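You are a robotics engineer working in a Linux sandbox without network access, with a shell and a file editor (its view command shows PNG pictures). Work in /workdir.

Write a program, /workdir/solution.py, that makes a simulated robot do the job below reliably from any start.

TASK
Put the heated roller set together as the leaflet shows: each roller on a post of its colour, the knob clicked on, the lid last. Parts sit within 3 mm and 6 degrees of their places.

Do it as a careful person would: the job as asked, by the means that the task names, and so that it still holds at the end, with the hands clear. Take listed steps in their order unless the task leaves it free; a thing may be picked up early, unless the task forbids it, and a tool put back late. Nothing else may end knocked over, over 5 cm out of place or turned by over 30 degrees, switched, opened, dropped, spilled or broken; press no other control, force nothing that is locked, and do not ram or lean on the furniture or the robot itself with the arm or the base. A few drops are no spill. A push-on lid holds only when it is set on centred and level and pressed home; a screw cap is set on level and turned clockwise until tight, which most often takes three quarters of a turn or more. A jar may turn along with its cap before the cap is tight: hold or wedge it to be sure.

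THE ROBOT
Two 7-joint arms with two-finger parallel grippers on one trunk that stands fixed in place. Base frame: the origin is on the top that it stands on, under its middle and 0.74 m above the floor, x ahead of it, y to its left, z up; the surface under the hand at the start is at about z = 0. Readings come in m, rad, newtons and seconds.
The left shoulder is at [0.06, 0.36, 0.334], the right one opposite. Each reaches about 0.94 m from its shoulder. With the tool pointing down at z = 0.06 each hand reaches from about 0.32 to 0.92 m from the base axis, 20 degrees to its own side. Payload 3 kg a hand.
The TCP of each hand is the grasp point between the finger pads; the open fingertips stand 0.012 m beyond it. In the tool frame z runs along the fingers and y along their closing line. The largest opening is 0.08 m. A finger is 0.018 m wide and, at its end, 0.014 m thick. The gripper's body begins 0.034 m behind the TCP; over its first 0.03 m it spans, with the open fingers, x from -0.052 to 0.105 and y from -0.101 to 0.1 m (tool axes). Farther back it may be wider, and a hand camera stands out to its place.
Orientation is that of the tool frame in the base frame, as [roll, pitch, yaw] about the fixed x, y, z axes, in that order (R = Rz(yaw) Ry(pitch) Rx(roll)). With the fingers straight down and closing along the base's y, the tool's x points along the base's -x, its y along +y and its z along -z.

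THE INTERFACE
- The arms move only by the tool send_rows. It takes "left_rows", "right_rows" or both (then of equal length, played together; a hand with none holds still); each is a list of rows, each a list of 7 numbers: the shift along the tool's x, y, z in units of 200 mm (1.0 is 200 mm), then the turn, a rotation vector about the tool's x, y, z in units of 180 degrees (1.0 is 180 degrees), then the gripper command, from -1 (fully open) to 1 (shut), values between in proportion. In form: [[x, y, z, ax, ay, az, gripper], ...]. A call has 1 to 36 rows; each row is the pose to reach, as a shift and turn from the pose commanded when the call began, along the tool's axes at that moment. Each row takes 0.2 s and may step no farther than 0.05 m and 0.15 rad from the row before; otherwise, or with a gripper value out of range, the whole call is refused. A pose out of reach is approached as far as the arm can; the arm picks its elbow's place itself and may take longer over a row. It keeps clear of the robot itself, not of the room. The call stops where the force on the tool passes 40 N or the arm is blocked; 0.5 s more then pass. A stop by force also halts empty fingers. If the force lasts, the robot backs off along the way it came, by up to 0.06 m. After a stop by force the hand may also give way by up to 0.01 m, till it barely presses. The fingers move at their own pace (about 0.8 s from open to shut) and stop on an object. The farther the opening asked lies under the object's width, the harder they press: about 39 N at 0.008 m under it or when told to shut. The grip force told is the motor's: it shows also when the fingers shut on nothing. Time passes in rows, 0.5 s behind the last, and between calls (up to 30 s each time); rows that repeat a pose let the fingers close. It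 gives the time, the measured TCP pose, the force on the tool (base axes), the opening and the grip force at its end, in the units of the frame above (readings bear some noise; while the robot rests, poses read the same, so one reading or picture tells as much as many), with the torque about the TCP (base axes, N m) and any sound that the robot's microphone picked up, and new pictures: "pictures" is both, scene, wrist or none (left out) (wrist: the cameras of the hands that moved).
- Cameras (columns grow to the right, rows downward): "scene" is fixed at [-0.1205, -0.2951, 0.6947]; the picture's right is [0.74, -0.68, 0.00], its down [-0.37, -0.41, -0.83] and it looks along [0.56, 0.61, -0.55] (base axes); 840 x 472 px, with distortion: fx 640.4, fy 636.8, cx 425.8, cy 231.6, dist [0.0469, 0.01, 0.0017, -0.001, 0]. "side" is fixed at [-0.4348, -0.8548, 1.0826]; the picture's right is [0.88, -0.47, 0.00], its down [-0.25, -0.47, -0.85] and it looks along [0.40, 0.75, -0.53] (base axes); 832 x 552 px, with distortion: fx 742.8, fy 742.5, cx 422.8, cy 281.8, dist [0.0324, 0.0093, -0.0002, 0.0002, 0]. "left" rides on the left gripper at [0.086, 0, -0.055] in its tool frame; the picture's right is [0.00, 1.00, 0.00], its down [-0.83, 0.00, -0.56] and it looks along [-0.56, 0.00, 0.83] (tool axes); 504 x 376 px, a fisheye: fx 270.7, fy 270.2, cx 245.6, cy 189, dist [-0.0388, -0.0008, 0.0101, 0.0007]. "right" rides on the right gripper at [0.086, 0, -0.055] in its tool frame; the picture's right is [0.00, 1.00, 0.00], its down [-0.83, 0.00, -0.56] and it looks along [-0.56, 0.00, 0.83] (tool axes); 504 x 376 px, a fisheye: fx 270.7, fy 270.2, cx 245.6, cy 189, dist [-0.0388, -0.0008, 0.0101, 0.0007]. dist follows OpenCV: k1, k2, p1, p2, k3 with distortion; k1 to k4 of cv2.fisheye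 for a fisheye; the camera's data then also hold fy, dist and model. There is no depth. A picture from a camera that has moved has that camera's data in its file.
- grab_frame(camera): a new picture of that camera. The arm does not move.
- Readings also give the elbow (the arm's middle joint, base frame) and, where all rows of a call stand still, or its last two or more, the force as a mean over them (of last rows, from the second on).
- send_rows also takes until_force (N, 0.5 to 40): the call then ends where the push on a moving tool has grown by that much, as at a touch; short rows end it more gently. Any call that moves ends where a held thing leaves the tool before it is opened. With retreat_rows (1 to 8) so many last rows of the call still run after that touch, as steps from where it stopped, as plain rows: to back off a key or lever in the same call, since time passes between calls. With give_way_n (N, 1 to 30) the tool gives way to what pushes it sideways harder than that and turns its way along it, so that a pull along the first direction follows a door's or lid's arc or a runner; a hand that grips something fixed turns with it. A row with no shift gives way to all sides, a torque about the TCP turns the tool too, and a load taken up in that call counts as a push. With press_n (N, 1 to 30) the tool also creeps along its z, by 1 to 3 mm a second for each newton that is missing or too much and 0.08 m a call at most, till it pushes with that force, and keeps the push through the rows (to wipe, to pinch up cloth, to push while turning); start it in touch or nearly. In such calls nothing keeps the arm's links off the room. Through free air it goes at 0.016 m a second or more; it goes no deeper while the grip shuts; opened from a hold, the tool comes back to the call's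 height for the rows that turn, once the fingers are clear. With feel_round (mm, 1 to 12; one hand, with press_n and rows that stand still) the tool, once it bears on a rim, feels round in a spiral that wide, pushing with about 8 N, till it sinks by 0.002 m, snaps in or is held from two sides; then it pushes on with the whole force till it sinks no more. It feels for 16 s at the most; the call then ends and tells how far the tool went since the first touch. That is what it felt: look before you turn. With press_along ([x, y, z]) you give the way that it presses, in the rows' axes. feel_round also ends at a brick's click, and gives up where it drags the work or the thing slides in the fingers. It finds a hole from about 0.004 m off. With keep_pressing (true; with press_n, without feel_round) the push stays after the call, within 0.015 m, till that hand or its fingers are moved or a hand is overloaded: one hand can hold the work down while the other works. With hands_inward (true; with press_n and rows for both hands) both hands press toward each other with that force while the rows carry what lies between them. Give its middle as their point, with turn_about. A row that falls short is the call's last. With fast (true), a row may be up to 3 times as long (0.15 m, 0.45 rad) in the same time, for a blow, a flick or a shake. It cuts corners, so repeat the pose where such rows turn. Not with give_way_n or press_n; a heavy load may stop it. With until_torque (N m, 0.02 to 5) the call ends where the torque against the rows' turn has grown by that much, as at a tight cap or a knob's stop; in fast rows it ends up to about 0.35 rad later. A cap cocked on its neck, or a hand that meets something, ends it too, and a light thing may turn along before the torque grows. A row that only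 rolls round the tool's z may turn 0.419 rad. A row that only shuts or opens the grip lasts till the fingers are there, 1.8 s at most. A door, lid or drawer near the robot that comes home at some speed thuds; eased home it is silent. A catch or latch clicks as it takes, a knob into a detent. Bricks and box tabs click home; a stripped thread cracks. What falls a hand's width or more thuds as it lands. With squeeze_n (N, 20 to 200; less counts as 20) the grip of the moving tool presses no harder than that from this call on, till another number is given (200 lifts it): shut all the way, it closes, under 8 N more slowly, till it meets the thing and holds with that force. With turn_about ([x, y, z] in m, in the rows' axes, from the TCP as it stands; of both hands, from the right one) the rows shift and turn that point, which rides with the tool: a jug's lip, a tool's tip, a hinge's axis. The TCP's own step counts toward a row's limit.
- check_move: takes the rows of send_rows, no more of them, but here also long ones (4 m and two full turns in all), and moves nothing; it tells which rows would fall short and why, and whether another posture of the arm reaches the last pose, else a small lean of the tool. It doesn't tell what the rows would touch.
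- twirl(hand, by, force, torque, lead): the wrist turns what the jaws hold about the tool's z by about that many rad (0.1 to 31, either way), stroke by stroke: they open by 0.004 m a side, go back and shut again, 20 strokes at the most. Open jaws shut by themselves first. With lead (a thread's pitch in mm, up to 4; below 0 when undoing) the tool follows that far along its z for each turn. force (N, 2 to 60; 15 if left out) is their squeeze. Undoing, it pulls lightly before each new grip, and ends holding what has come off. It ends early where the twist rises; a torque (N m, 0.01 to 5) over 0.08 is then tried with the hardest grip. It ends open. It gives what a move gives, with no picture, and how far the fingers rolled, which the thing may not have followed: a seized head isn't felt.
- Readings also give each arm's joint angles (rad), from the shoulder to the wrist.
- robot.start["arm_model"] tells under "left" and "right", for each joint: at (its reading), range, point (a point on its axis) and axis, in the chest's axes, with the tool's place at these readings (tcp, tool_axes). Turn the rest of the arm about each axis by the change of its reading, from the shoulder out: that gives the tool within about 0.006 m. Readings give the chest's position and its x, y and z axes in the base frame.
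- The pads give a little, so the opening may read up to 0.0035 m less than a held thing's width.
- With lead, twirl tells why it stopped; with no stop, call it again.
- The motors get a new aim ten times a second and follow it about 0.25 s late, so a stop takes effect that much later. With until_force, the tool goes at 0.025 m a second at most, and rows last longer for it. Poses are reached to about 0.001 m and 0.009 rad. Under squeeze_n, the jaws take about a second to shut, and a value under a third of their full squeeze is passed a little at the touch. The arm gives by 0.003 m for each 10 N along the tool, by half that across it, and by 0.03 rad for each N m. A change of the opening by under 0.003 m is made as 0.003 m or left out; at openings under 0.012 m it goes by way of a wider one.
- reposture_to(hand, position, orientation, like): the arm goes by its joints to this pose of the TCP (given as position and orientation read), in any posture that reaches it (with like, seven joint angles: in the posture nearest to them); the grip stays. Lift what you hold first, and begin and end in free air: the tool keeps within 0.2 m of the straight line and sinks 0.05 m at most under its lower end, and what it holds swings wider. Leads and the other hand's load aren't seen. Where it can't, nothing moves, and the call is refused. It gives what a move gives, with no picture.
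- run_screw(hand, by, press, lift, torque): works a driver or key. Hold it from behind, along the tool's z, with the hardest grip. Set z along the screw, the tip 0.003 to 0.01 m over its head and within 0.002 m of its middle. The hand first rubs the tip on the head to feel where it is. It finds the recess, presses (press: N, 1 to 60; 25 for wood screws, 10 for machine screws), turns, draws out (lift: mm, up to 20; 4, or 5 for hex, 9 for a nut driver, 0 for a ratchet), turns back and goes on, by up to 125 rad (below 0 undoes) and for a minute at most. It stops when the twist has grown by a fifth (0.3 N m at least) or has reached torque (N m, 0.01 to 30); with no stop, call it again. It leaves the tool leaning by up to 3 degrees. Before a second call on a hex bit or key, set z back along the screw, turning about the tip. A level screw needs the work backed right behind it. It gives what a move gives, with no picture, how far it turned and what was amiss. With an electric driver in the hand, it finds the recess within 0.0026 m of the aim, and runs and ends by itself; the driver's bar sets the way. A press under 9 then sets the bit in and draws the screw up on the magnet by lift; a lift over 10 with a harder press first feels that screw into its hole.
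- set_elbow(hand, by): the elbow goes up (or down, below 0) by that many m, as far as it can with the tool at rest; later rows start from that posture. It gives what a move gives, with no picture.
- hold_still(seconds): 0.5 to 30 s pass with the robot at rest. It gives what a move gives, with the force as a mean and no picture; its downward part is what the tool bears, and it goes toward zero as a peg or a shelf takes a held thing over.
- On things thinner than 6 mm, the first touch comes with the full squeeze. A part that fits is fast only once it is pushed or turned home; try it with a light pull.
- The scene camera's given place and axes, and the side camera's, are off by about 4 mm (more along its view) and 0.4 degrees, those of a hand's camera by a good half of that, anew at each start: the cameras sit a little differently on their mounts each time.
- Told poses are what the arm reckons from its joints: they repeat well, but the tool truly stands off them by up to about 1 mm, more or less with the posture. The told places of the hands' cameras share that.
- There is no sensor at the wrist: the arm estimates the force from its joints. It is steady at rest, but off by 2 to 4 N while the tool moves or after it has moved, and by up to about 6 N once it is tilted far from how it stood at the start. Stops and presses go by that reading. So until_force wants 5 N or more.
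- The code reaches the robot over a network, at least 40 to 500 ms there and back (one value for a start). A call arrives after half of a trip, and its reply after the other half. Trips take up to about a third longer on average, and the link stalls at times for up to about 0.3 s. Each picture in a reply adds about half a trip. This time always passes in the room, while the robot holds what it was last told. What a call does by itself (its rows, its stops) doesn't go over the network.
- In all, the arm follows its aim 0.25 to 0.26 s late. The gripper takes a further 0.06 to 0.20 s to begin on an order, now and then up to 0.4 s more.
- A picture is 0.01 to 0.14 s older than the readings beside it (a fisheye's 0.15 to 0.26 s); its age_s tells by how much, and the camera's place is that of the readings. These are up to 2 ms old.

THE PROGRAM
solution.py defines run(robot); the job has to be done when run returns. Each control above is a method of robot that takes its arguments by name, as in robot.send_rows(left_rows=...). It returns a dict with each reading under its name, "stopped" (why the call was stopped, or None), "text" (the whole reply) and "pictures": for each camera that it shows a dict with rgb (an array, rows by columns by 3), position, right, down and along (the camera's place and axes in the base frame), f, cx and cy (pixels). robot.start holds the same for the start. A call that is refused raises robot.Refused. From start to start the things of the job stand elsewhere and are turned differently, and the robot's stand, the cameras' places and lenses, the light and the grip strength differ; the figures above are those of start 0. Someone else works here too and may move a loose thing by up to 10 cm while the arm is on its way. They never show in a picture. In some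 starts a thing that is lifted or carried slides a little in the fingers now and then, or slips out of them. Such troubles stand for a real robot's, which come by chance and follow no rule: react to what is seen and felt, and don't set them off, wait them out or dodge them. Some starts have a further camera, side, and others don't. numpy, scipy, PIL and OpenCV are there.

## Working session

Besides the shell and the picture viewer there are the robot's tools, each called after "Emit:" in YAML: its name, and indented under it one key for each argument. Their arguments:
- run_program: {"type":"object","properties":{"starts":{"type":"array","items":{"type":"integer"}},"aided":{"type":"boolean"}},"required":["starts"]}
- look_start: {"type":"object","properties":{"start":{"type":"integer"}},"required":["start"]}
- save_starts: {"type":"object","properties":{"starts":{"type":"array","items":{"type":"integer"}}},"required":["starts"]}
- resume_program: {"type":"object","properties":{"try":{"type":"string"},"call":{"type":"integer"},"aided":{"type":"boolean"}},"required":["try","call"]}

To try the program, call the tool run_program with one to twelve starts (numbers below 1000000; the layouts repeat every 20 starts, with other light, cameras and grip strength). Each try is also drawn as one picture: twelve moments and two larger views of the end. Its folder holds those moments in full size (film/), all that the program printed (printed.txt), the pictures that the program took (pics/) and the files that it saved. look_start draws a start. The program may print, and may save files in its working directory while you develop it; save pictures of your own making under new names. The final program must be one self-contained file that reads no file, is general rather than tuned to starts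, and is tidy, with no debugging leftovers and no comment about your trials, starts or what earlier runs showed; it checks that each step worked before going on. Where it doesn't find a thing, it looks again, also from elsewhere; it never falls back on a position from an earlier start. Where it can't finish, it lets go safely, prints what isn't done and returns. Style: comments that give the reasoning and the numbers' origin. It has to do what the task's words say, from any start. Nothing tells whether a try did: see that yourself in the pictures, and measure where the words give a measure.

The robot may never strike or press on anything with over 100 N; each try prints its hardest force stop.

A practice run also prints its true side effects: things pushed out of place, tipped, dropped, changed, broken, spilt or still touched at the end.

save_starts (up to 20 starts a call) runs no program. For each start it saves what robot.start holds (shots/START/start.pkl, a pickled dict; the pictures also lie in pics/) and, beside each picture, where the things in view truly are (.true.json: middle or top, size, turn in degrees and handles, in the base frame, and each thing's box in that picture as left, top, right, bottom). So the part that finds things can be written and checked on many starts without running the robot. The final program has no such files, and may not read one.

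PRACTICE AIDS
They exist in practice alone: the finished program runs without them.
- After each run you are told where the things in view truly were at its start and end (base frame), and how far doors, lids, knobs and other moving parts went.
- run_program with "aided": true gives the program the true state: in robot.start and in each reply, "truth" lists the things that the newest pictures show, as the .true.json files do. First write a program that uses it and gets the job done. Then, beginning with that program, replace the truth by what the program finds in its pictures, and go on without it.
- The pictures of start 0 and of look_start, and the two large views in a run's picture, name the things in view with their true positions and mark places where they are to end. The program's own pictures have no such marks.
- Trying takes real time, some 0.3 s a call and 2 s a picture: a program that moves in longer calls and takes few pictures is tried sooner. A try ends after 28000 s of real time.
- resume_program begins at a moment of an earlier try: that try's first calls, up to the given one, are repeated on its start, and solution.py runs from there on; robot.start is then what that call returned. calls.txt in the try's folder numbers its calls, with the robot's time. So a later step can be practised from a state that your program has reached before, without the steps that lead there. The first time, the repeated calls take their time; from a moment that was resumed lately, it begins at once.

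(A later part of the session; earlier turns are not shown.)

Emit:
run_program:
  starts: [1001,1002,1003,1004,2005,2006,2007,3008,3009,3010,4011,4012]

```text
start 1001: the program ran to its end; ended at 867 s after 406 calls; force stops 0; side effects: none; picture: runs/027_start1001/film.png
truly, at the start (base frame, m): large heated roller middle [0.225, 0.182, 0.043], turned -90.0 degrees; large heated roller middle [0.297, 0.251, 0.043], turned -90.0 degrees; large heated roller middle [0.441, 0.32, 0.043], turned -90.0 degrees; large heated roller middle [0.441, 0.182, 0.043], turned -90.0 degrees; medium heated roller middle [0.225, 0.32, 0.043], turned -90.0 degrees; medium heated roller middle [0.297, 0.182, 0.043], turned -90.0 degrees; medium heated roller middle [0.369, 0.251, 0.043], turned -90.0 degrees; medium heated roller middle [0.441, 0.251, 0.043], turned -90.0 degrees; small heated roller middle [0.225, 0.251, 0.043], turned -90.0 degrees; small heated roller middle [0.297, 0.32, 0.043], turned -90.0 degrees; small heated roller middle [0.369, 0.32, 0.043], turned -90.0 degrees; small heated roller middle [0.369, 0.182, 0.043], turned -90.0 degrees; claw clip middle [0.24, 0.59, 0.035], turned -90.0 degrees; claw clip middle [0.24, 0.53, 0.035], turned -90.0 degrees; claw clip middle [0.24, 0.47, 0.035], turned -90.0 degrees; claw clip middle [0.24, 0.41, 0.035], turned -90.0 degrees
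truly, at the end (base frame, m): large heated roller middle [0.465, 0.447, 0.083], turned -85.0 degrees; large heated roller middle [0.465, 0.494, 0.083], turned -106.0 degrees; large heated roller middle [0.465, 0.588, 0.083], turned -27.0 degrees; large heated roller middle [0.465, 0.542, 0.083], turned -44.0 degrees; medium heated roller middle [0.422, 0.447, 0.083], turned -76.0 degrees; medium heated roller middle [0.422, 0.495, 0.083], turned -7.0 degrees; medium heated roller middle [0.422, 0.542, 0.083], turned -24.0 degrees; medium heated roller middle [0.422, 0.588, 0.083], turned -25.0 degrees; small heated roller middle [0.384, 0.446, 0.083], turned -52.0 degrees; small heated roller middle [0.384, 0.495, 0.083], turned -74.0 degrees; small heated roller middle [0.384, 0.541, 0.083], turned -61.0 degrees; small heated roller middle [0.384, 0.588, 0.083], turned -50.0 degrees; claw clip middle [0.24, 0.59, 0.035], turned -90.0 degrees; claw clip middle [0.24, 0.53, 0.035], turned -90.0 degrees; claw clip middle [0.24, 0.47, 0.035], turned -90.0 degrees; claw clip middle [0.24, 0.41, 0.035], turned -90.0 degrees
Setback: the purple roller isn't where it was
Setback: the part slipped out of the fingers
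Setback: the part slipped out of the fingers
Setback: the part slipped out of the fingers
Setback: the part slipped out of the fingers
STAGE DONE, drops 4

start 1002: the program ran to its end; ended at 565 s after 267 calls; force stops 0; side effects: none; picture: runs/027_start1002/film.png
truly, at the start (base frame, m): large heated roller middle [0.225, 0.182, 0.043], turned -90.0 degrees; large heated roller middle [0.297, 0.251, 0.043], turned -90.0 degrees; large heated roller middle [0.441, 0.32, 0.043], turned -90.0 degrees; large heated roller middle [0.441, 0.182, 0.043], turned -90.0 degrees; medium heated roller middle [0.225, 0.32, 0.043], turned -90.0 degrees; medium heated roller middle [0.297, 0.182, 0.043], turned -90.0 degrees; medium heated roller middle [0.369, 0.251, 0.043], turned -90.0 degrees; medium heated roller middle [0.441, 0.251, 0.043], turned -90.0 degrees; small heated roller middle [0.225, 0.251, 0.043], turned -90.0 degrees; small heated roller middle [0.297, 0.32, 0.043], turned -90.0 degrees; small heated roller middle [0.369, 0.32, 0.043], turned -90.0 degrees; small heated roller middle [0.369, 0.182, 0.043], turned -90.0 degrees; claw clip middle [0.24, 0.59, 0.035], turned -90.0 degrees; claw clip middle [0.24, 0.53, 0.035], turned -90.0 degrees; claw clip middle [0.24, 0.47, 0.035], turned -90.0 degrees; claw clip middle [0.24, 0.41, 0.035], turned -90.0 degrees
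truly, at the end (base frame, m): large heated roller middle [0.465, 0.446, 0.083], turned -106.0 degrees; large heated roller middle [0.465, 0.494, 0.083], turned -104.0 degrees; large heated roller middle [0.465, 0.588, 0.083], turned -25.0 degrees; large heated roller middle [0.465, 0.541, 0.083], turned -3.0 degrees; medium heated roller middle [0.423, 0.447, 0.083], turned -76.0 degrees; medium heated roller middle [0.423, 0.494, 0.083], turned -90.0 degrees; medium heated roller middle [0.422, 0.541, 0.083], turned -5.0 degrees; medium heated roller middle [0.423, 0.588, 0.083], turned -36.0 degrees; small heated roller middle [0.384, 0.447, 0.083], turned -49.0 degrees; small heated roller middle [0.384, 0.494, 0.083], turned -83.0 degrees; small heated roller middle [0.384, 0.541, 0.083], turned -66.0 degrees; small heated roller middle [0.384, 0.588, 0.083], turned -42.0 degrees; claw clip middle [0.24, 0.59, 0.035], turned -90.0 degrees; claw clip middle [0.24, 0.53, 0.035], turned -90.0 degrees; claw clip middle [0.24, 0.47, 0.035], turned -90.0 degrees; claw clip middle [0.24, 0.41, 0.035], turned -90.0 degrees
Setback: the part slipped out of the fingers
STAGE DONE, drops 1

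start 1003: the program ran to its end; ended at 702 s after 369 calls; force stops 0; side effects: none; picture: runs/027_start1003/film.png
truly, at the start (base frame, m): large heated roller middle [0.225, 0.182, 0.043], turned -90.0 degrees; large heated roller middle [0.297, 0.251, 0.043], turned -90.0 degrees; large heated roller middle [0.441, 0.32, 0.043], turned -90.0 degrees; large heated roller middle [0.441, 0.182, 0.043], turned -90.0 degrees; medium heated roller middle [0.225, 0.32, 0.043], turned -90.0 degrees; medium heated roller middle [0.297, 0.182, 0.043], turned -90.0 degrees; medium heated roller middle [0.369, 0.251, 0.043], turned -90.0 degrees; medium heated roller middle [0.441, 0.251, 0.043], turned -90.0 degrees; small heated roller middle [0.225, 0.251, 0.043], turned -90.0 degrees; small heated roller middle [0.297, 0.32, 0.043], turned -90.0 degrees; small heated roller middle [0.369, 0.32, 0.043], turned -90.0 degrees; small heated roller middle [0.369, 0.182, 0.043], turned -90.0 degrees; claw clip middle [0.24, 0.59, 0.035], turned -90.0 degrees; claw clip middle [0.24, 0.53, 0.035], turned -90.0 degrees; claw clip middle [0.24, 0.47, 0.035], turned -90.0 degrees; claw clip middle [0.24, 0.41, 0.035], turned -90.0 degrees
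truly, at the end (base frame, m): large heated roller middle [0.465, 0.446, 0.083], turned -95.0 degrees; large heated roller middle [0.465, 0.493, 0.083], turned -122.0 degrees; large heated roller middle [0.465, 0.541, 0.083], turned -31.0 degrees; large heated roller middle [0.465, 0.588, 0.083], turned 2.0 degrees; medium heated roller middle [0.423, 0.446, 0.083], turned -77.0 degrees; medium heated roller middle [0.423, 0.493, 0.083], turned 35.0 degrees; medium heated roller middle [0.422, 0.541, 0.083], turned -14.0 degrees; medium heated roller middle [0.422, 0.588, 0.083], turned -30.0 degrees; small heated roller middle [0.384, 0.447, 0.083], turned 34.0 degrees; small heated roller middle [0.385, 0.494, 0.083], turned -81.0 degrees; small heated roller middle [0.384, 0.541, 0.083], turned -68.0 degrees; small heated roller middle [0.384, 0.588, 0.083], turned -30.0 degrees; claw clip middle [0.24, 0.59, 0.035], turned -90.0 degrees; claw clip middle [0.24, 0.53, 0.035], turned -90.0 degrees; claw clip middle [0.24, 0.47, 0.035], turned -90.0 degrees; claw clip middle [0.24, 0.41, 0.035], turned -90.0 degrees
Setback: the part slipped out of the fingers
Setback: the part slipped out of the fingers
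Setback: the part slipped out of the fingers
Setback: the part slipped out of the fingers
STAGE DONE, drops 4

start 1004: the program ran to its end; ended at 1078 s after 557 calls; force stops 0; side effects: none; picture: runs/027_start1004/film.png
truly, at the start (base frame, m): large heated roller middle [0.225, 0.182, 0.043], turned -90.0 degrees; large heated roller middle [0.297, 0.251, 0.043], turned -90.0 degrees; large heated roller middle [0.441, 0.32, 0.043], turned -90.0 degrees; large heated roller middle [0.441, 0.182, 0.043], turned -90.0 degrees; medium heated roller middle [0.225, 0.32, 0.043], turned -90.0 degrees; medium heated roller middle [0.297, 0.182, 0.043], turned -90.0 degrees; medium heated roller middle [0.369, 0.251, 0.043], turned -90.0 degrees; medium heated roller middle [0.441, 0.251, 0.043], turned -90.0 degrees; small heated roller middle [0.225, 0.251, 0.043], turned -90.0 degrees; small heated roller middle [0.297, 0.32, 0.043], turned -90.0 degrees; small heated roller middle [0.369, 0.32, 0.043], turned -90.0 degrees; small heated roller middle [0.369, 0.182, 0.043], turned -90.0 degrees; claw clip middle [0.24, 0.59, 0.035], turned -90.0 degrees; claw clip middle [0.24, 0.53, 0.035], turned -90.0 degrees; claw clip middle [0.24, 0.47, 0.035], turned -90.0 degrees; claw clip middle [0.24, 0.41, 0.035], turned -90.0 degrees
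truly, at the end (base frame, m): large heated roller middle [0.465, 0.541, 0.083], turned 19.0 degrees; large heated roller middle [0.465, 0.493, 0.083], turned 149.0 degrees; large heated roller middle [0.537, 0.489, 0.035], turned -79.0 degrees; large heated roller middle [0.465, 0.588, 0.083], turned 5.0 degrees; medium heated roller middle [0.225, 0.32, 0.043], turned -90.0 degrees; medium heated roller middle [0.297, 0.182, 0.043], turned -90.0 degrees; medium heated roller middle [0.369, 0.251, 0.043], turned -90.0 degrees; medium heated roller middle [0.441, 0.251, 0.043], turned -90.0 degrees; small heated roller middle [0.225, 0.251, 0.043], turned -90.0 degrees; small heated roller middle [0.297, 0.32, 0.043], turned -90.0 degrees; small heated roller middle [0.359, 0.319, 0.043], turned -89.0 degrees; small heated roller middle [0.369, 0.182, 0.043], turned -90.0 degrees; claw clip middle [0.24, 0.59, 0.035], turned -90.0 degrees; claw clip middle [0.24, 0.53, 0.035], turned -90.0 degrees; claw clip middle [0.24, 0.47, 0.035], turned -90.0 degrees; claw clip middle [0.24, 0.41, 0.035], turned -90.0 degrees
Setback: the part slipped out of the fingers
Setback: the part slipped out of the fingers
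Setback: the part slipped out of the fingers
Setback: the part slipped out of the fingers
Setback: the purple roller didn't stay as it was put
Setback: no purple roller can be gripped
Setback: no purple roller can be gripped
Setback: no purple roller can be gripped
Setback: no purple roller can be gripped
Setback: no purple roller can be gripped
Setback: no purple roller can be gripped
Setback: no purple roller can be gripped
Not done: purple roller, teal roller, teal roller, teal roller, teal roller, orange roller, orange roller, orange roller, orange roller, clip, clip, clip, clip, knob, tin, lid

start 2005: the program ran to its end; ended at 5239 s after 2390 calls; force stops 3, the hardest at 40 N; side effects: none; picture: runs/027_start2005/film.png
truly, at the start (base frame, m): large heated roller middle [0.225, 0.182, 0.043], turned -90.0 degrees; large heated roller middle [0.297, 0.251, 0.043], turned -90.0 degrees; large heated roller middle [0.441, 0.32, 0.043], turned -90.0 degrees; large heated roller middle [0.441, 0.182, 0.043], turned -90.0 degrees; medium heated roller middle [0.225, 0.32, 0.043], turned -90.0 degrees; medium heated roller middle [0.297, 0.182, 0.043], turned -90.0 degrees; medium heated roller middle [0.369, 0.251, 0.043], turned -90.0 degrees; medium heated roller middle [0.441, 0.251, 0.043], turned -90.0 degrees; small heated roller middle [0.225, 0.251, 0.043], turned -90.0 degrees; small heated roller middle [0.297, 0.32, 0.043], turned -90.0 degrees; small heated roller middle [0.369, 0.32, 0.043], turned -90.0 degrees; small heated roller middle [0.369, 0.182, 0.043], turned -90.0 degrees; claw clip middle [0.24, 0.59, 0.035], turned -90.0 degrees; claw clip middle [0.24, 0.53, 0.035], turned -90.0 degrees; claw clip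 middle [0.24, 0.47, 0.035], turned -90.0 degrees; claw clip middle [0.24, 0.41, 0.035], turned -90.0 degrees
truly, at the end (base frame, m): large heated roller middle [0.465, 0.447, 0.083], turned -108.0 degrees; large heated roller middle [0.465, 0.494, 0.083], turned -2.0 degrees; large heated roller middle [0.465, 0.541, 0.083], turned -21.0 degrees; large heated roller middle [0.465, 0.588, 0.083], turned -7.0 degrees; medium heated roller middle [0.423, 0.447, 0.083], turned -85.0 degrees; medium heated roller middle [0.423, 0.494, 0.083], turned -12.0 degrees; medium heated roller middle [0.422, 0.541, 0.083], turned -119.0 degrees; medium heated roller middle [0.422, 0.588, 0.083], turned -29.0 degrees; small heated roller middle [0.384, 0.447, 0.083], turned -56.0 degrees; small heated roller middle [0.384, 0.494, 0.083], turned -78.0 degrees; small heated roller middle [0.384, 0.54, 0.083], turned -69.0 degrees; small heated roller middle [0.384, 0.588, 0.083], turned -33.0 degrees; claw clip middle [0.469, 0.4, 0.075], turned -180.0 degrees; claw clip middle [0.41, 0.4, 0.075], turned 0.0 degrees; claw clip middle [0.44, 0.4, 0.075], turned -180.0 degrees; claw clip middle [0.282, 0.076, 0.012], turned 60.0 degrees
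Setback: the part slipped out of the fingers
Setback: the fingers didn't close on the clip
Setback: the part slipped out of the fingers
Setback: the part slipped out of the fingers
Setback: the part slipped out of the fingers
Setback: the fingers didn't close on the clip
Setback: the clip can't stand there
Setback: the clip isn't where it was
Not done: clip, knob, tin, lid

start 2006: the program ran to its end; ended at 1526 s after 783 calls; force stops 0; side effects: none; picture: runs/027_start2006/film.png
truly, at the start (base frame, m): large heated roller middle [0.225, 0.182, 0.043], turned -90.0 degrees; large heated roller middle [0.297, 0.251, 0.043], turned -90.0 degrees; large heated roller middle [0.441, 0.32, 0.043], turned -90.0 degrees; large heated roller middle [0.441, 0.182, 0.043], turned -90.0 degrees; medium heated roller middle [0.225, 0.32, 0.043], turned -90.0 degrees; medium heated roller middle [0.297, 0.182, 0.043], turned -90.0 degrees; medium heated roller middle [0.369, 0.251, 0.043], turned -90.0 degrees; medium heated roller middle [0.441, 0.251, 0.043], turned -90.0 degrees; small heated roller middle [0.225, 0.251, 0.043], turned -90.0 degrees; small heated roller middle [0.297, 0.32, 0.043], turned -90.0 degrees; small heated roller middle [0.369, 0.32, 0.043], turned -90.0 degrees; small heated roller middle [0.369, 0.182, 0.043], turned -90.0 degrees; claw clip middle [0.24, 0.59, 0.035], turned -90.0 degrees; claw clip middle [0.24, 0.53, 0.035], turned -90.0 degrees; claw clip middle [0.24, 0.47, 0.035], turned -90.0 degrees; claw clip middle [0.24, 0.41, 0.035], turned -90.0 degrees
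truly, at the end (base frame, m): large heated roller middle [0.466, 0.447, 0.083], turned -102.0 degrees; large heated roller middle [0.466, 0.493, 0.083], turned -104.0 degrees; large heated roller middle [0.466, 0.588, 0.083], turned -21.0 degrees; large heated roller middle [0.465, 0.541, 0.083], turned -4.0 degrees; medium heated roller middle [0.423, 0.447, 0.083], turned -79.0 degrees; medium heated roller middle [0.422, 0.494, 0.083], turned 2.0 degrees; medium heated roller middle [0.422, 0.541, 0.083], turned -6.0 degrees; medium heated roller middle [0.422, 0.588, 0.083], turned -24.0 degrees; small heated roller middle [0.385, 0.447, 0.083], turned -51.0 degrees; small heated roller middle [0.384, 0.494, 0.083], turned -77.0 degrees; small heated roller middle [0.385, 0.541, 0.083], turned -61.0 degrees; small heated roller middle [0.384, 0.588, 0.083], turned -43.0 degrees; claw clip middle [0.47, 0.4, 0.075], turned -180.0 degrees; claw clip middle [0.468, 0.337, 0.024], turned -90.0 degrees; claw clip middle [0.41, 0.4, 0.075], turned -180.0 degrees; claw clip middle [0.44, 0.4, 0.075], turned -180.0 degrees
Setback: the part slipped out of the fingers
Setback: the part slipped out of the fingers
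Setback: the part slipped out of the fingers
Setback: the part slipped out of the fingers
Setback: no clip can be gripped
Setback: no clip can be gripped
Setback: no clip can be gripped
Setback: no clip can be gripped
Setback: no clip can be gripped
Setback: no clip can be gripped
Setback: no clip can be gripped
Not done: clip, knob, tin, lid

start 2007: the program ran to its end; ended at 2698 s after 1434 calls; force stops 0; side effects: none; picture: runs/027_start2007/film.png
truly, at the start (base frame, m): large heated roller middle [0.225, 0.182, 0.043], turned -90.0 degrees; large heated roller middle [0.297, 0.251, 0.043], turned -90.0 degrees; large heated roller middle [0.441, 0.32, 0.043], turned -90.0 degrees; large heated roller middle [0.441, 0.182, 0.043], turned -90.0 degrees; medium heated roller middle [0.225, 0.32, 0.043], turned -90.0 degrees; medium heated roller middle [0.297, 0.182, 0.043], turned -90.0 degrees; medium heated roller middle [0.369, 0.251, 0.043], turned -90.0 degrees; medium heated roller middle [0.441, 0.251, 0.043], turned -90.0 degrees; small heated roller middle [0.225, 0.251, 0.043], turned -90.0 degrees; small heated roller middle [0.297, 0.32, 0.043], turned -90.0 degrees; small heated roller middle [0.369, 0.32, 0.043], turned -90.0 degrees; small heated roller middle [0.369, 0.182, 0.043], turned -90.0 degrees; claw clip middle [0.24, 0.59, 0.035], turned -90.0 degrees; claw clip middle [0.24, 0.53, 0.035], turned -90.0 degrees; claw clip middle [0.24, 0.47, 0.035], turned -90.0 degrees; claw clip middle [0.24, 0.41, 0.035], turned -90.0 degrees
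truly, at the end (base frame, m): large heated roller middle [0.465, 0.448, 0.083], turned -93.0 degrees; large heated roller middle [0.466, 0.493, 0.083], turned -110.0 degrees; large heated roller middle [0.465, 0.54, 0.083], turned -20.0 degrees; large heated roller middle [0.465, 0.588, 0.083], turned -7.0 degrees; medium heated roller middle [0.422, 0.447, 0.083], turned -88.0 degrees; medium heated roller middle [0.422, 0.494, 0.083], turned -6.0 degrees; medium heated roller middle [0.422, 0.541, 0.083], turned -18.0 degrees; medium heated roller middle [0.423, 0.588, 0.083], turned -21.0 degrees; small heated roller middle [0.384, 0.447, 0.083], turned -49.0 degrees; small heated roller middle [0.384, 0.494, 0.083], turned -75.0 degrees; small heated roller middle [0.384, 0.541, 0.083], turned -65.0 degrees; small heated roller middle [0.384, 0.587, 0.083], turned -29.0 degrees; claw clip middle [0.47, 0.4, 0.075], turned 179.0 degrees; claw clip middle [0.44, 0.4, 0.075], turned -1.0 degrees; claw clip middle [0.41, 0.4, 0.075], turned 0.0 degrees; claw clip middle [0.38, 0.4, 0.075], turned 0.0 degrees
Setback: the part slipped out of the fingers
Setback: the part slipped out of the fingers
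Setback: the part slipped out of the fingers
Setback: the clip isn't where it was
Setback: the part slipped out of the fingers
Setback: the clip didn't stay as it was put
Setback: the clip can't stand there
Setback: the clip can't stand there
Setback: the clip can't stand there
Setback: a clip isn't where it was
Setback: the part slipped out of the fingers
STAGE DONE, drops 4

start 3008: the program ran to its end; ended at 1759 s after 900 calls; force stops 0; side effects: none; picture: runs/027_start3008/film.png
truly, at the start (base frame, m): large heated roller middle [0.225, 0.182, 0.043], turned -90.0 degrees; large heated roller middle [0.297, 0.251, 0.043], turned -90.0 degrees; large heated roller middle [0.441, 0.32, 0.043], turned -90.0 degrees; large heated roller middle [0.441, 0.182, 0.043], turned -90.0 degrees; medium heated roller middle [0.225, 0.32, 0.043], turned -90.0 degrees; medium heated roller middle [0.297, 0.182, 0.043], turned -90.0 degrees; medium heated roller middle [0.369, 0.251, 0.043], turned -90.0 degrees; medium heated roller middle [0.441, 0.251, 0.043], turned -90.0 degrees; small heated roller middle [0.225, 0.251, 0.043], turned -90.0 degrees; small heated roller middle [0.297, 0.32, 0.043], turned -90.0 degrees; small heated roller middle [0.369, 0.32, 0.043], turned -90.0 degrees; small heated roller middle [0.369, 0.182, 0.043], turned -90.0 degrees; claw clip middle [0.24, 0.59, 0.035], turned -90.0 degrees; claw clip middle [0.24, 0.53, 0.035], turned -90.0 degrees; claw clip middle [0.24, 0.47, 0.035], turned -90.0 degrees; claw clip middle [0.24, 0.41, 0.035], turned -90.0 degrees
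truly, at the end (base frame, m): large heated roller middle [0.465, 0.448, 0.083], turned -84.0 degrees; large heated roller middle [0.466, 0.494, 0.083], turned -108.0 degrees; large heated roller middle [0.465, 0.541, 0.083], turned -21.0 degrees; large heated roller middle [0.465, 0.589, 0.083], turned -12.0 degrees; medium heated roller middle [0.422, 0.447, 0.083], turned -81.0 degrees; medium heated roller middle [0.422, 0.495, 0.083], turned 1.0 degrees; medium heated roller middle [0.422, 0.541, 0.083], turned -10.0 degrees; medium heated roller middle [0.423, 0.588, 0.083], turned -21.0 degrees; small heated roller middle [0.384, 0.447, 0.083], turned -61.0 degrees; small heated roller middle [0.384, 0.493, 0.083], turned -86.0 degrees; small heated roller middle [0.384, 0.541, 0.083], turned -65.0 degrees; small heated roller middle [0.384, 0.588, 0.083], turned -38.0 degrees; claw clip middle [0.469, 0.4, 0.075], turned 180.0 degrees; claw clip middle [0.44, 0.4, 0.075], turned -180.0 degrees; claw clip middle [0.41, 0.4, 0.075], turned -180.0 degrees; claw clip middle [0.379, 0.4, 0.075], turned -180.0 degrees
Setback: the part slipped out of the fingers
Setback: the tin has its label on another side
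Setback: the arm fell short
Setback: the part slipped out of the fingers
Setback: the tin has its label on another side
Setback: the tin has its label on another side
Setback: the part slipped out of the fingers
Setback: the part slipped out of the fingers
Setback: the tin can't stand there
STAGE DONE, drops 4

start 3009: the program ran to its end; ended at 1576 s after 753 calls; force stops 0; side effects: none; picture: runs/027_start3009/film.png
truly, at the start (base frame, m): large heated roller middle [0.225, 0.182, 0.043], turned -90.0 degrees; large heated roller middle [0.297, 0.251, 0.043], turned -90.0 degrees; large heated roller middle [0.441, 0.32, 0.043], turned -90.0 degrees; large heated roller middle [0.441, 0.182, 0.043], turned -90.0 degrees; medium heated roller middle [0.225, 0.32, 0.043], turned -90.0 degrees; medium heated roller middle [0.297, 0.182, 0.043], turned -90.0 degrees; medium heated roller middle [0.369, 0.251, 0.043], turned -90.0 degrees; medium heated roller middle [0.441, 0.251, 0.043], turned -90.0 degrees; small heated roller middle [0.225, 0.251, 0.043], turned -90.0 degrees; small heated roller middle [0.297, 0.32, 0.043], turned -90.0 degrees; small heated roller middle [0.369, 0.32, 0.043], turned -90.0 degrees; small heated roller middle [0.369, 0.182, 0.043], turned -90.0 degrees; claw clip middle [0.24, 0.59, 0.035], turned -90.0 degrees; claw clip middle [0.24, 0.53, 0.035], turned -90.0 degrees; claw clip middle [0.24, 0.47, 0.035], turned -90.0 degrees; claw clip middle [0.24, 0.41, 0.035], turned -90.0 degrees
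truly, at the end (base frame, m): large heated roller middle [0.465, 0.447, 0.083], turned -7.0 degrees; large heated roller middle [0.465, 0.494, 0.083], turned -116.0 degrees; large heated roller middle [0.465, 0.589, 0.083], turned -21.0 degrees; large heated roller middle [0.465, 0.541, 0.083], turned 3.0 degrees; medium heated roller middle [0.422, 0.447, 0.083], turned -48.0 degrees; medium heated roller middle [0.422, 0.495, 0.083], turned -5.0 degrees; medium heated roller middle [0.422, 0.541, 0.083], turned -103.0 degrees; medium heated roller middle [0.422, 0.589, 0.083], turned -30.0 degrees; small heated roller middle [0.384, 0.447, 0.083], turned -59.0 degrees; small heated roller middle [0.385, 0.494, 0.083], turned -85.0 degrees; small heated roller middle [0.385, 0.541, 0.083], turned -83.0 degrees; small heated roller middle [0.384, 0.588, 0.083], turned -50.0 degrees; claw clip middle [0.469, 0.4, 0.075], turned -180.0 degrees; claw clip middle [0.439, 0.4, 0.075], turned 180.0 degrees; claw clip middle [0.409, 0.4, 0.075], turned -180.0 degrees; claw clip middle [0.379, 0.4, 0.075], turned 180.0 degrees
Setback: the purple roller isn't where it was
Setback: the part slipped out of the fingers
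Setback: the part slipped out of the fingers
Setback: the part slipped out of the fingers
Setback: no tin can be gripped
Setback: no tin can be gripped
Setback: no tin can be gripped
Setback: no tin can be gripped
Not done: tin, lid

start 3010: the program ran to its end; ended at 1330 s after 650 calls; force stops 0; side effects: none; picture: runs/027_start3010/film.png
truly, at the start (base frame, m): large heated roller middle [0.225, 0.182, 0.043], turned -90.0 degrees; large heated roller middle [0.297, 0.251, 0.043], turned -90.0 degrees; large heated roller middle [0.441, 0.32, 0.043], turned -90.0 degrees; large heated roller middle [0.441, 0.182, 0.043], turned -90.0 degrees; medium heated roller middle [0.225, 0.32, 0.043], turned -90.0 degrees; medium heated roller middle [0.297, 0.182, 0.043], turned -90.0 degrees; medium heated roller middle [0.369, 0.251, 0.043], turned -90.0 degrees; medium heated roller middle [0.441, 0.251, 0.043], turned -90.0 degrees; small heated roller middle [0.225, 0.251, 0.043], turned -90.0 degrees; small heated roller middle [0.297, 0.32, 0.043], turned -90.0 degrees; small heated roller middle [0.369, 0.32, 0.043], turned -90.0 degrees; small heated roller middle [0.369, 0.182, 0.043], turned -90.0 degrees; claw clip middle [0.24, 0.59, 0.035], turned -90.0 degrees; claw clip middle [0.24, 0.53, 0.035], turned -90.0 degrees; claw clip middle [0.24, 0.47, 0.035], turned -90.0 degrees; claw clip middle [0.24, 0.41, 0.035], turned -90.0 degrees
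truly, at the end (base frame, m): large heated roller middle [0.465, 0.448, 0.083], turned -100.0 degrees; large heated roller middle [0.465, 0.493, 0.083], turned -119.0 degrees; large heated roller middle [0.465, 0.588, 0.083], turned -23.0 degrees; large heated roller middle [0.465, 0.541, 0.083], turned -8.0 degrees; medium heated roller middle [0.423, 0.447, 0.083], turned -89.0 degrees; medium heated roller middle [0.422, 0.494, 0.083], turned -92.0 degrees; medium heated roller middle [0.422, 0.541, 0.083], turned -25.0 degrees; medium heated roller middle [0.423, 0.588, 0.083], turned -24.0 degrees; small heated roller middle [0.384, 0.447, 0.083], turned -57.0 degrees; small heated roller middle [0.384, 0.494, 0.083], turned -62.0 degrees; small heated roller middle [0.384, 0.541, 0.083], turned -74.0 degrees; small heated roller middle [0.384, 0.587, 0.083], turned -19.0 degrees; claw clip middle [0.469, 0.4, 0.075], turned 179.0 degrees; claw clip middle [0.439, 0.4, 0.075], turned 180.0 degrees; claw clip middle [0.41, 0.4, 0.075], turned 180.0 degrees; claw clip middle [0.379, 0.4, 0.075], turned 180.0 degrees
Setback: the part slipped out of the fingers
Setback: the part slipped out of the fingers
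Setback: the part slipped out of the fingers
Setback: the part slipped out of the fingers
Setback: the part slipped out of the fingers
Setback: a knob is missing
Setback: a knob is missing
Setback: a knob is missing
Not done: knob, tin, lid

start 4011: the program ran to its end; ended at 1537 s after 673 calls; force stops 1, the hardest at 41 N; side effects: none; picture: runs/027_start4011/film.png
truly, at the start (base frame, m): large heated roller middle [0.225, 0.182, 0.043], turned -90.0 degrees; large heated roller middle [0.297, 0.251, 0.043], turned -90.0 degrees; large heated roller middle [0.441, 0.32, 0.043], turned -90.0 degrees; large heated roller middle [0.441, 0.182, 0.043], turned -90.0 degrees; medium heated roller middle [0.225, 0.32, 0.043], turned -90.0 degrees; medium heated roller middle [0.297, 0.182, 0.043], turned -90.0 degrees; medium heated roller middle [0.369, 0.251, 0.043], turned -90.0 degrees; medium heated roller middle [0.441, 0.251, 0.043], turned -90.0 degrees; small heated roller middle [0.225, 0.251, 0.043], turned -90.0 degrees; small heated roller middle [0.297, 0.32, 0.043], turned -90.0 degrees; small heated roller middle [0.369, 0.32, 0.043], turned -90.0 degrees; small heated roller middle [0.369, 0.182, 0.043], turned -90.0 degrees; claw clip middle [0.24, 0.59, 0.035], turned -90.0 degrees; claw clip middle [0.24, 0.53, 0.035], turned -90.0 degrees; claw clip middle [0.24, 0.47, 0.035], turned -90.0 degrees; claw clip middle [0.24, 0.41, 0.035], turned -90.0 degrees
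truly, at the end (base frame, m): large heated roller middle [0.465, 0.448, 0.083], turned -98.0 degrees; large heated roller middle [0.466, 0.494, 0.083], turned -116.0 degrees; large heated roller middle [0.465, 0.588, 0.083], turned -27.0 degrees; large heated roller middle [0.465, 0.541, 0.083], turned -7.0 degrees; medium heated roller middle [0.422, 0.447, 0.083], turned -88.0 degrees; medium heated roller middle [0.423, 0.494, 0.083], turned -2.0 degrees; medium heated roller middle [0.422, 0.541, 0.083], turned -21.0 degrees; medium heated roller middle [0.423, 0.588, 0.083], turned -35.0 degrees; small heated roller middle [0.384, 0.447, 0.083], turned -50.0 degrees; small heated roller middle [0.384, 0.494, 0.083], turned -78.0 degrees; small heated roller middle [0.384, 0.541, 0.083], turned -58.0 degrees; small heated roller middle [0.384, 0.588, 0.083], turned -38.0 degrees; claw clip middle [0.469, 0.4, 0.075], turned 180.0 degrees; claw clip middle [0.439, 0.4, 0.075], turned -180.0 degrees; claw clip middle [0.409, 0.4, 0.075], turned -180.0 degrees; claw clip middle [0.38, 0.4, 0.075], turned 180.0 degrees
Setback: a orange roller isn't where it was
Setback: the hand met something beside the knob
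Setback: the hand met something beside the knob
Setback: the hand met something beside the knob
Setback: the hand met something beside the knob
Setback: the hand met something beside the knob
Setback: the hand met something beside the knob
Setback: the hand met something beside the knob
Not done: knob, tin, lid

start 4012: the program ran to its end; ended at 951 s after 458 calls; force stops 0; side effects: none; picture: runs/027_start4012/film.png
truly, at the start (base frame, m): large heated roller middle [0.225, 0.182, 0.043], turned -90.0 degrees; large heated roller middle [0.297, 0.251, 0.043], turned -90.0 degrees; large heated roller middle [0.441, 0.32, 0.043], turned -90.0 degrees; large heated roller middle [0.441, 0.182, 0.043], turned -90.0 degrees; medium heated roller middle [0.225, 0.32, 0.043], turned -90.0 degrees; medium heated roller middle [0.297, 0.182, 0.043], turned -90.0 degrees; medium heated roller middle [0.369, 0.251, 0.043], turned -90.0 degrees; medium heated roller middle [0.441, 0.251, 0.043], turned -90.0 degrees; small heated roller middle [0.225, 0.251, 0.043], turned -90.0 degrees; small heated roller middle [0.297, 0.32, 0.043], turned -90.0 degrees; small heated roller middle [0.369, 0.32, 0.043], turned -90.0 degrees; small heated roller middle [0.369, 0.182, 0.043], turned -90.0 degrees; claw clip middle [0.24, 0.59, 0.035], turned -90.0 degrees; claw clip middle [0.24, 0.53, 0.035], turned -90.0 degrees; claw clip middle [0.24, 0.47, 0.035], turned -90.0 degrees; claw clip middle [0.24, 0.41, 0.035], turned -90.0 degrees
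truly, at the end (base frame, m): large heated roller middle [0.465, 0.448, 0.083], turned -97.0 degrees; large heated roller middle [0.465, 0.494, 0.083], turned -106.0 degrees; large heated roller middle [0.465, 0.588, 0.083], turned -24.0 degrees; large heated roller middle [0.465, 0.541, 0.083], turned 5.0 degrees; medium heated roller middle [0.423, 0.447, 0.083], turned -79.0 degrees; medium heated roller middle [0.422, 0.494, 0.083], turned -3.0 degrees; medium heated roller middle [0.422, 0.541, 0.083], turned -5.0 degrees; medium heated roller middle [0.423, 0.588, 0.083], turned -33.0 degrees; small heated roller middle [0.384, 0.447, 0.083], turned -54.0 degrees; small heated roller middle [0.384, 0.494, 0.083], turned -83.0 degrees; small heated roller middle [0.384, 0.541, 0.083], turned -70.0 degrees; small heated roller middle [0.384, 0.588, 0.083], turned -51.0 degrees; claw clip middle [0.47, 0.4, 0.075], turned 180.0 degrees; claw clip middle [0.44, 0.4, 0.075], turned 180.0 degrees; claw clip middle [0.409, 0.4, 0.075], turned 179.0 degrees; claw clip middle [0.38, 0.4, 0.075], turned -180.0 degrees
Setback: the part slipped out of the fingers
The set is together.
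```

```bash
cd /workdir; python3 dev/digest.py 027_start4011; grep -n "knob" runs/027_start4011/log.txt | head -60
```

```text
== 027_start4011
PARTS False 70.8s 11
   #69 purple roller [441. 182. 44.] yaw -40 lean -0 -> [465. 541. 83.] yaw 45 lean 0 final cost 1.1 w35 tcp [ | touches 1 orange:0.51/133
   #85 purple roller [297. 251. 43.] yaw -20 lean 20 -> [465. 494. 83.] yaw -45 lean 20 final cost 3.1 w35 tcp | touches 0 orange:0.43/96
PRINT #89 Setback: a orange roller isn't where it was
   #138 teal roller [441. 251. 43.] yaw -26 lean -0 -> [422. 588. 83.] yaw 30 lean 0 final cost 0.0 w29 tcp [  | touches 1 orange:0.52/118
   #218 orange roller [369. 320. 43.] yaw -17 lean 10 -> [384. 541. 83.] yaw 15 lean 10 final cost 1.4 w24 tcp | touches 1 by[-0.5, 0.6, 5.1, 0.2, -2.6, 0.1]
   #267 clip [242. 589. 35.] yaw 86 lean 15 -> [469. 399. 76.] yaw -0 lean 15 final cost 5.0 w19 tcp [-2. 0. 5 | touches 1 clip:0.54/67 by[3.6, 0.4, -0.0, 0.0, -0.0, -2.8]
   #379 knob [220. 766. 19.] yaw 61 lean -5 -> [328. 575. 60.] yaw -0 lean -5 final cost 0.6 w26 tcp [-0. -0.  | touches 0 TOUCH-ON-PICK
PRINT #386 Setback: the hand met something beside the knob
   #404 knob [220. 766. 19.] yaw 31 lean 0 -> [328. 575. 60.] yaw -0 lean -0 final cost 0.6 w26 tcp [ 0. 0. 21 | touches 0 TOUCH-ON-PICK
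PRINT #410 Setback: the hand met something beside the knob
   #440 knob [220. 765. 19.] yaw 91 lean -0 -> [328. 575. 60.] yaw -0 lean -0 final cost 0.7 w26 tcp [ 0. 0. 2 | touches 0 TOUCH-ON-PICK
PRINT #447 Setback: the hand met something beside the knob
   #494 knob [220. 765. 19.] yaw 1 lean 0 -> [328. 575. 60.] yaw -0 lean -0 final cost 0.8 w26 tcp [ 0. 0. 21. | touches 0 TOUCH-ON-PICK
PRINT #500 Setback: the hand met something beside the knob
   #547 knob [220. 765. 19.] yaw 106 lean -0 -> [328. 575. 60.] yaw -0 lean -0 final cost 0.8 w26 tcp [ 0. 0.  | touches 0 TOUCH-ON-PICK
PRINT #553 Setback: the hand met something beside the knob
   #600 knob [220. 765. 19.] yaw -14 lean 0 -> [328. 575. 60.] yaw -0 lean -0 final cost 1.0 w26 tcp [ 0. 0. 2 | touches 0 TOUCH-ON-PICK
PRINT #606 Setback: the hand met something beside the knob
   #653 knob [220. 765. 19.] yaw 136 lean -0 -> [328. 575. 60.] yaw -0 lean -0 final cost 1.2 w26 tcp [ 0. 0.  | touches 0 TOUCH-ON-PICK
PRINT #664 Setback: the hand met something beside the knob
PRINT #673 Not done: knob, tin, lid
END calls 673 cpu 244 real 1900
56:    part knob [220.2 765.4  19.2] tilt 0 yaw -14 0.90 111 loose
90:    part knob [220.2 765.4  19.2] tilt 0 yaw -14 0.90 111 loose
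195:    part knob [220.2 765.7  19.2] tilt 0 yaw -14 0.89 53 loose
577:MOVE #379 knob [220. 766.  19.] yaw 61 lean -5 -> [328. 575.  60.] yaw -0 lean -5 final cost 0.6 w26 tcp [-0. -0. 17.] 1.6s
582:    fit knob 0.94 85 at [220.4 765.2  11.1] by [ 0.2 -0.5 -0.   0.   0.  -0. ]
586:PRINT #386 Setback: the hand met something beside the knob
619:    part knob [220.  765.5  19.2] tilt 0 yaw -14 0.90 54 loose
624:MOVE #404 knob [220. 766.  19.] yaw 31 lean 0 -> [328. 575.  60.] yaw -0 lean -0 final cost 0.6 w26 tcp [ 0.  0. 21.] 1.5s
628:    fit knob 0.95 83 at [220.9 765.   11.1] by [ 0.9 -0.5  0.   0.   0.  -0. ]
631:PRINT #410 Setback: the hand met something beside the knob
676:    part knob [220.2 765.3  19.2] tilt 0 yaw -14 0.92 105 loose
681:MOVE #440 knob [220. 765.  19.] yaw 91 lean -0 -> [328. 575.  60.] yaw -0 lean -0 final cost 0.7 w26 tcp [ 0.  0. 21.] 1.5s
686:    fit knob 1.03 83 at [220.3 765.1  11.1] by [ 0.  -0.2 -0.   0.   0.  -0.1]
689:PRINT #447 Setback: the hand met something beside the knob
751:    part knob [220.4 765.   19.3] tilt 0 yaw -14 0.91 104 loose
756:MOVE #494 knob [220. 765.  19.] yaw 1 lean 0 -> [328. 575.  60.] yaw -0 lean -0 final cost 0.8 w26 tcp [ 0.  0. 21.] 1.4s
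760:    fit knob 0.86 83 at [220.6 765.   11.2] by [ 0.2 -0.   0.   0.   0.  -0.4]
763:PRINT #500 Setback: the hand met something beside the knob
825:    part knob [220.4 765.   19.3] tilt 0 yaw -14 0.92 103 loose
830:MOVE #547 knob [220. 765.  19.] yaw 106 lean -0 -> [328. 575.  60.] yaw -0 lean -0 final cost 0.8 w26 tcp [ 0.  0. 21.] 1.3s
834:    fit knob 0.99 83 at [220.2 765.2  11.2] by [-0.2  0.1 -0.   0.   0.  -0.2]
837:PRINT #553 Setback: the hand met something beside the knob
899:    part knob [220.4 765.   19.3] tilt 0 yaw -14 0.92 104 loose
904:MOVE #600 knob [220. 765.  19.] yaw -14 lean 0 -> [328. 575.  60.] yaw -0 lean -0 final cost 1.0 w26 tcp [ 0.  0. 21.] 1.3s
908:    fit knob 0.75 83 at [220.8 764.9  11.2] by [ 0.4 -0.2  0.   0.   0.   0.2]
911:PRINT #606 Setback: the hand met something beside the knob
973:    part knob [220.4 765.   19.3] tilt 0 yaw -14 0.93 102 loose
978:MOVE #653 knob [220. 765.  19.] yaw 136 lean -0 -> [328. 575.  60.] yaw -0 lean -0 final cost 1.2 w26 tcp [ 0.  0. 21.] 1.4s
986:    fit knob 0.86 83 at [220.  765.1  11.3] by [-0.4  0.1  0.   0.   0.  -0. ]
989:PRINT #664 Setback: the hand met something beside the knob
997:PRINT #673 Not done: knob, tin, lid
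```

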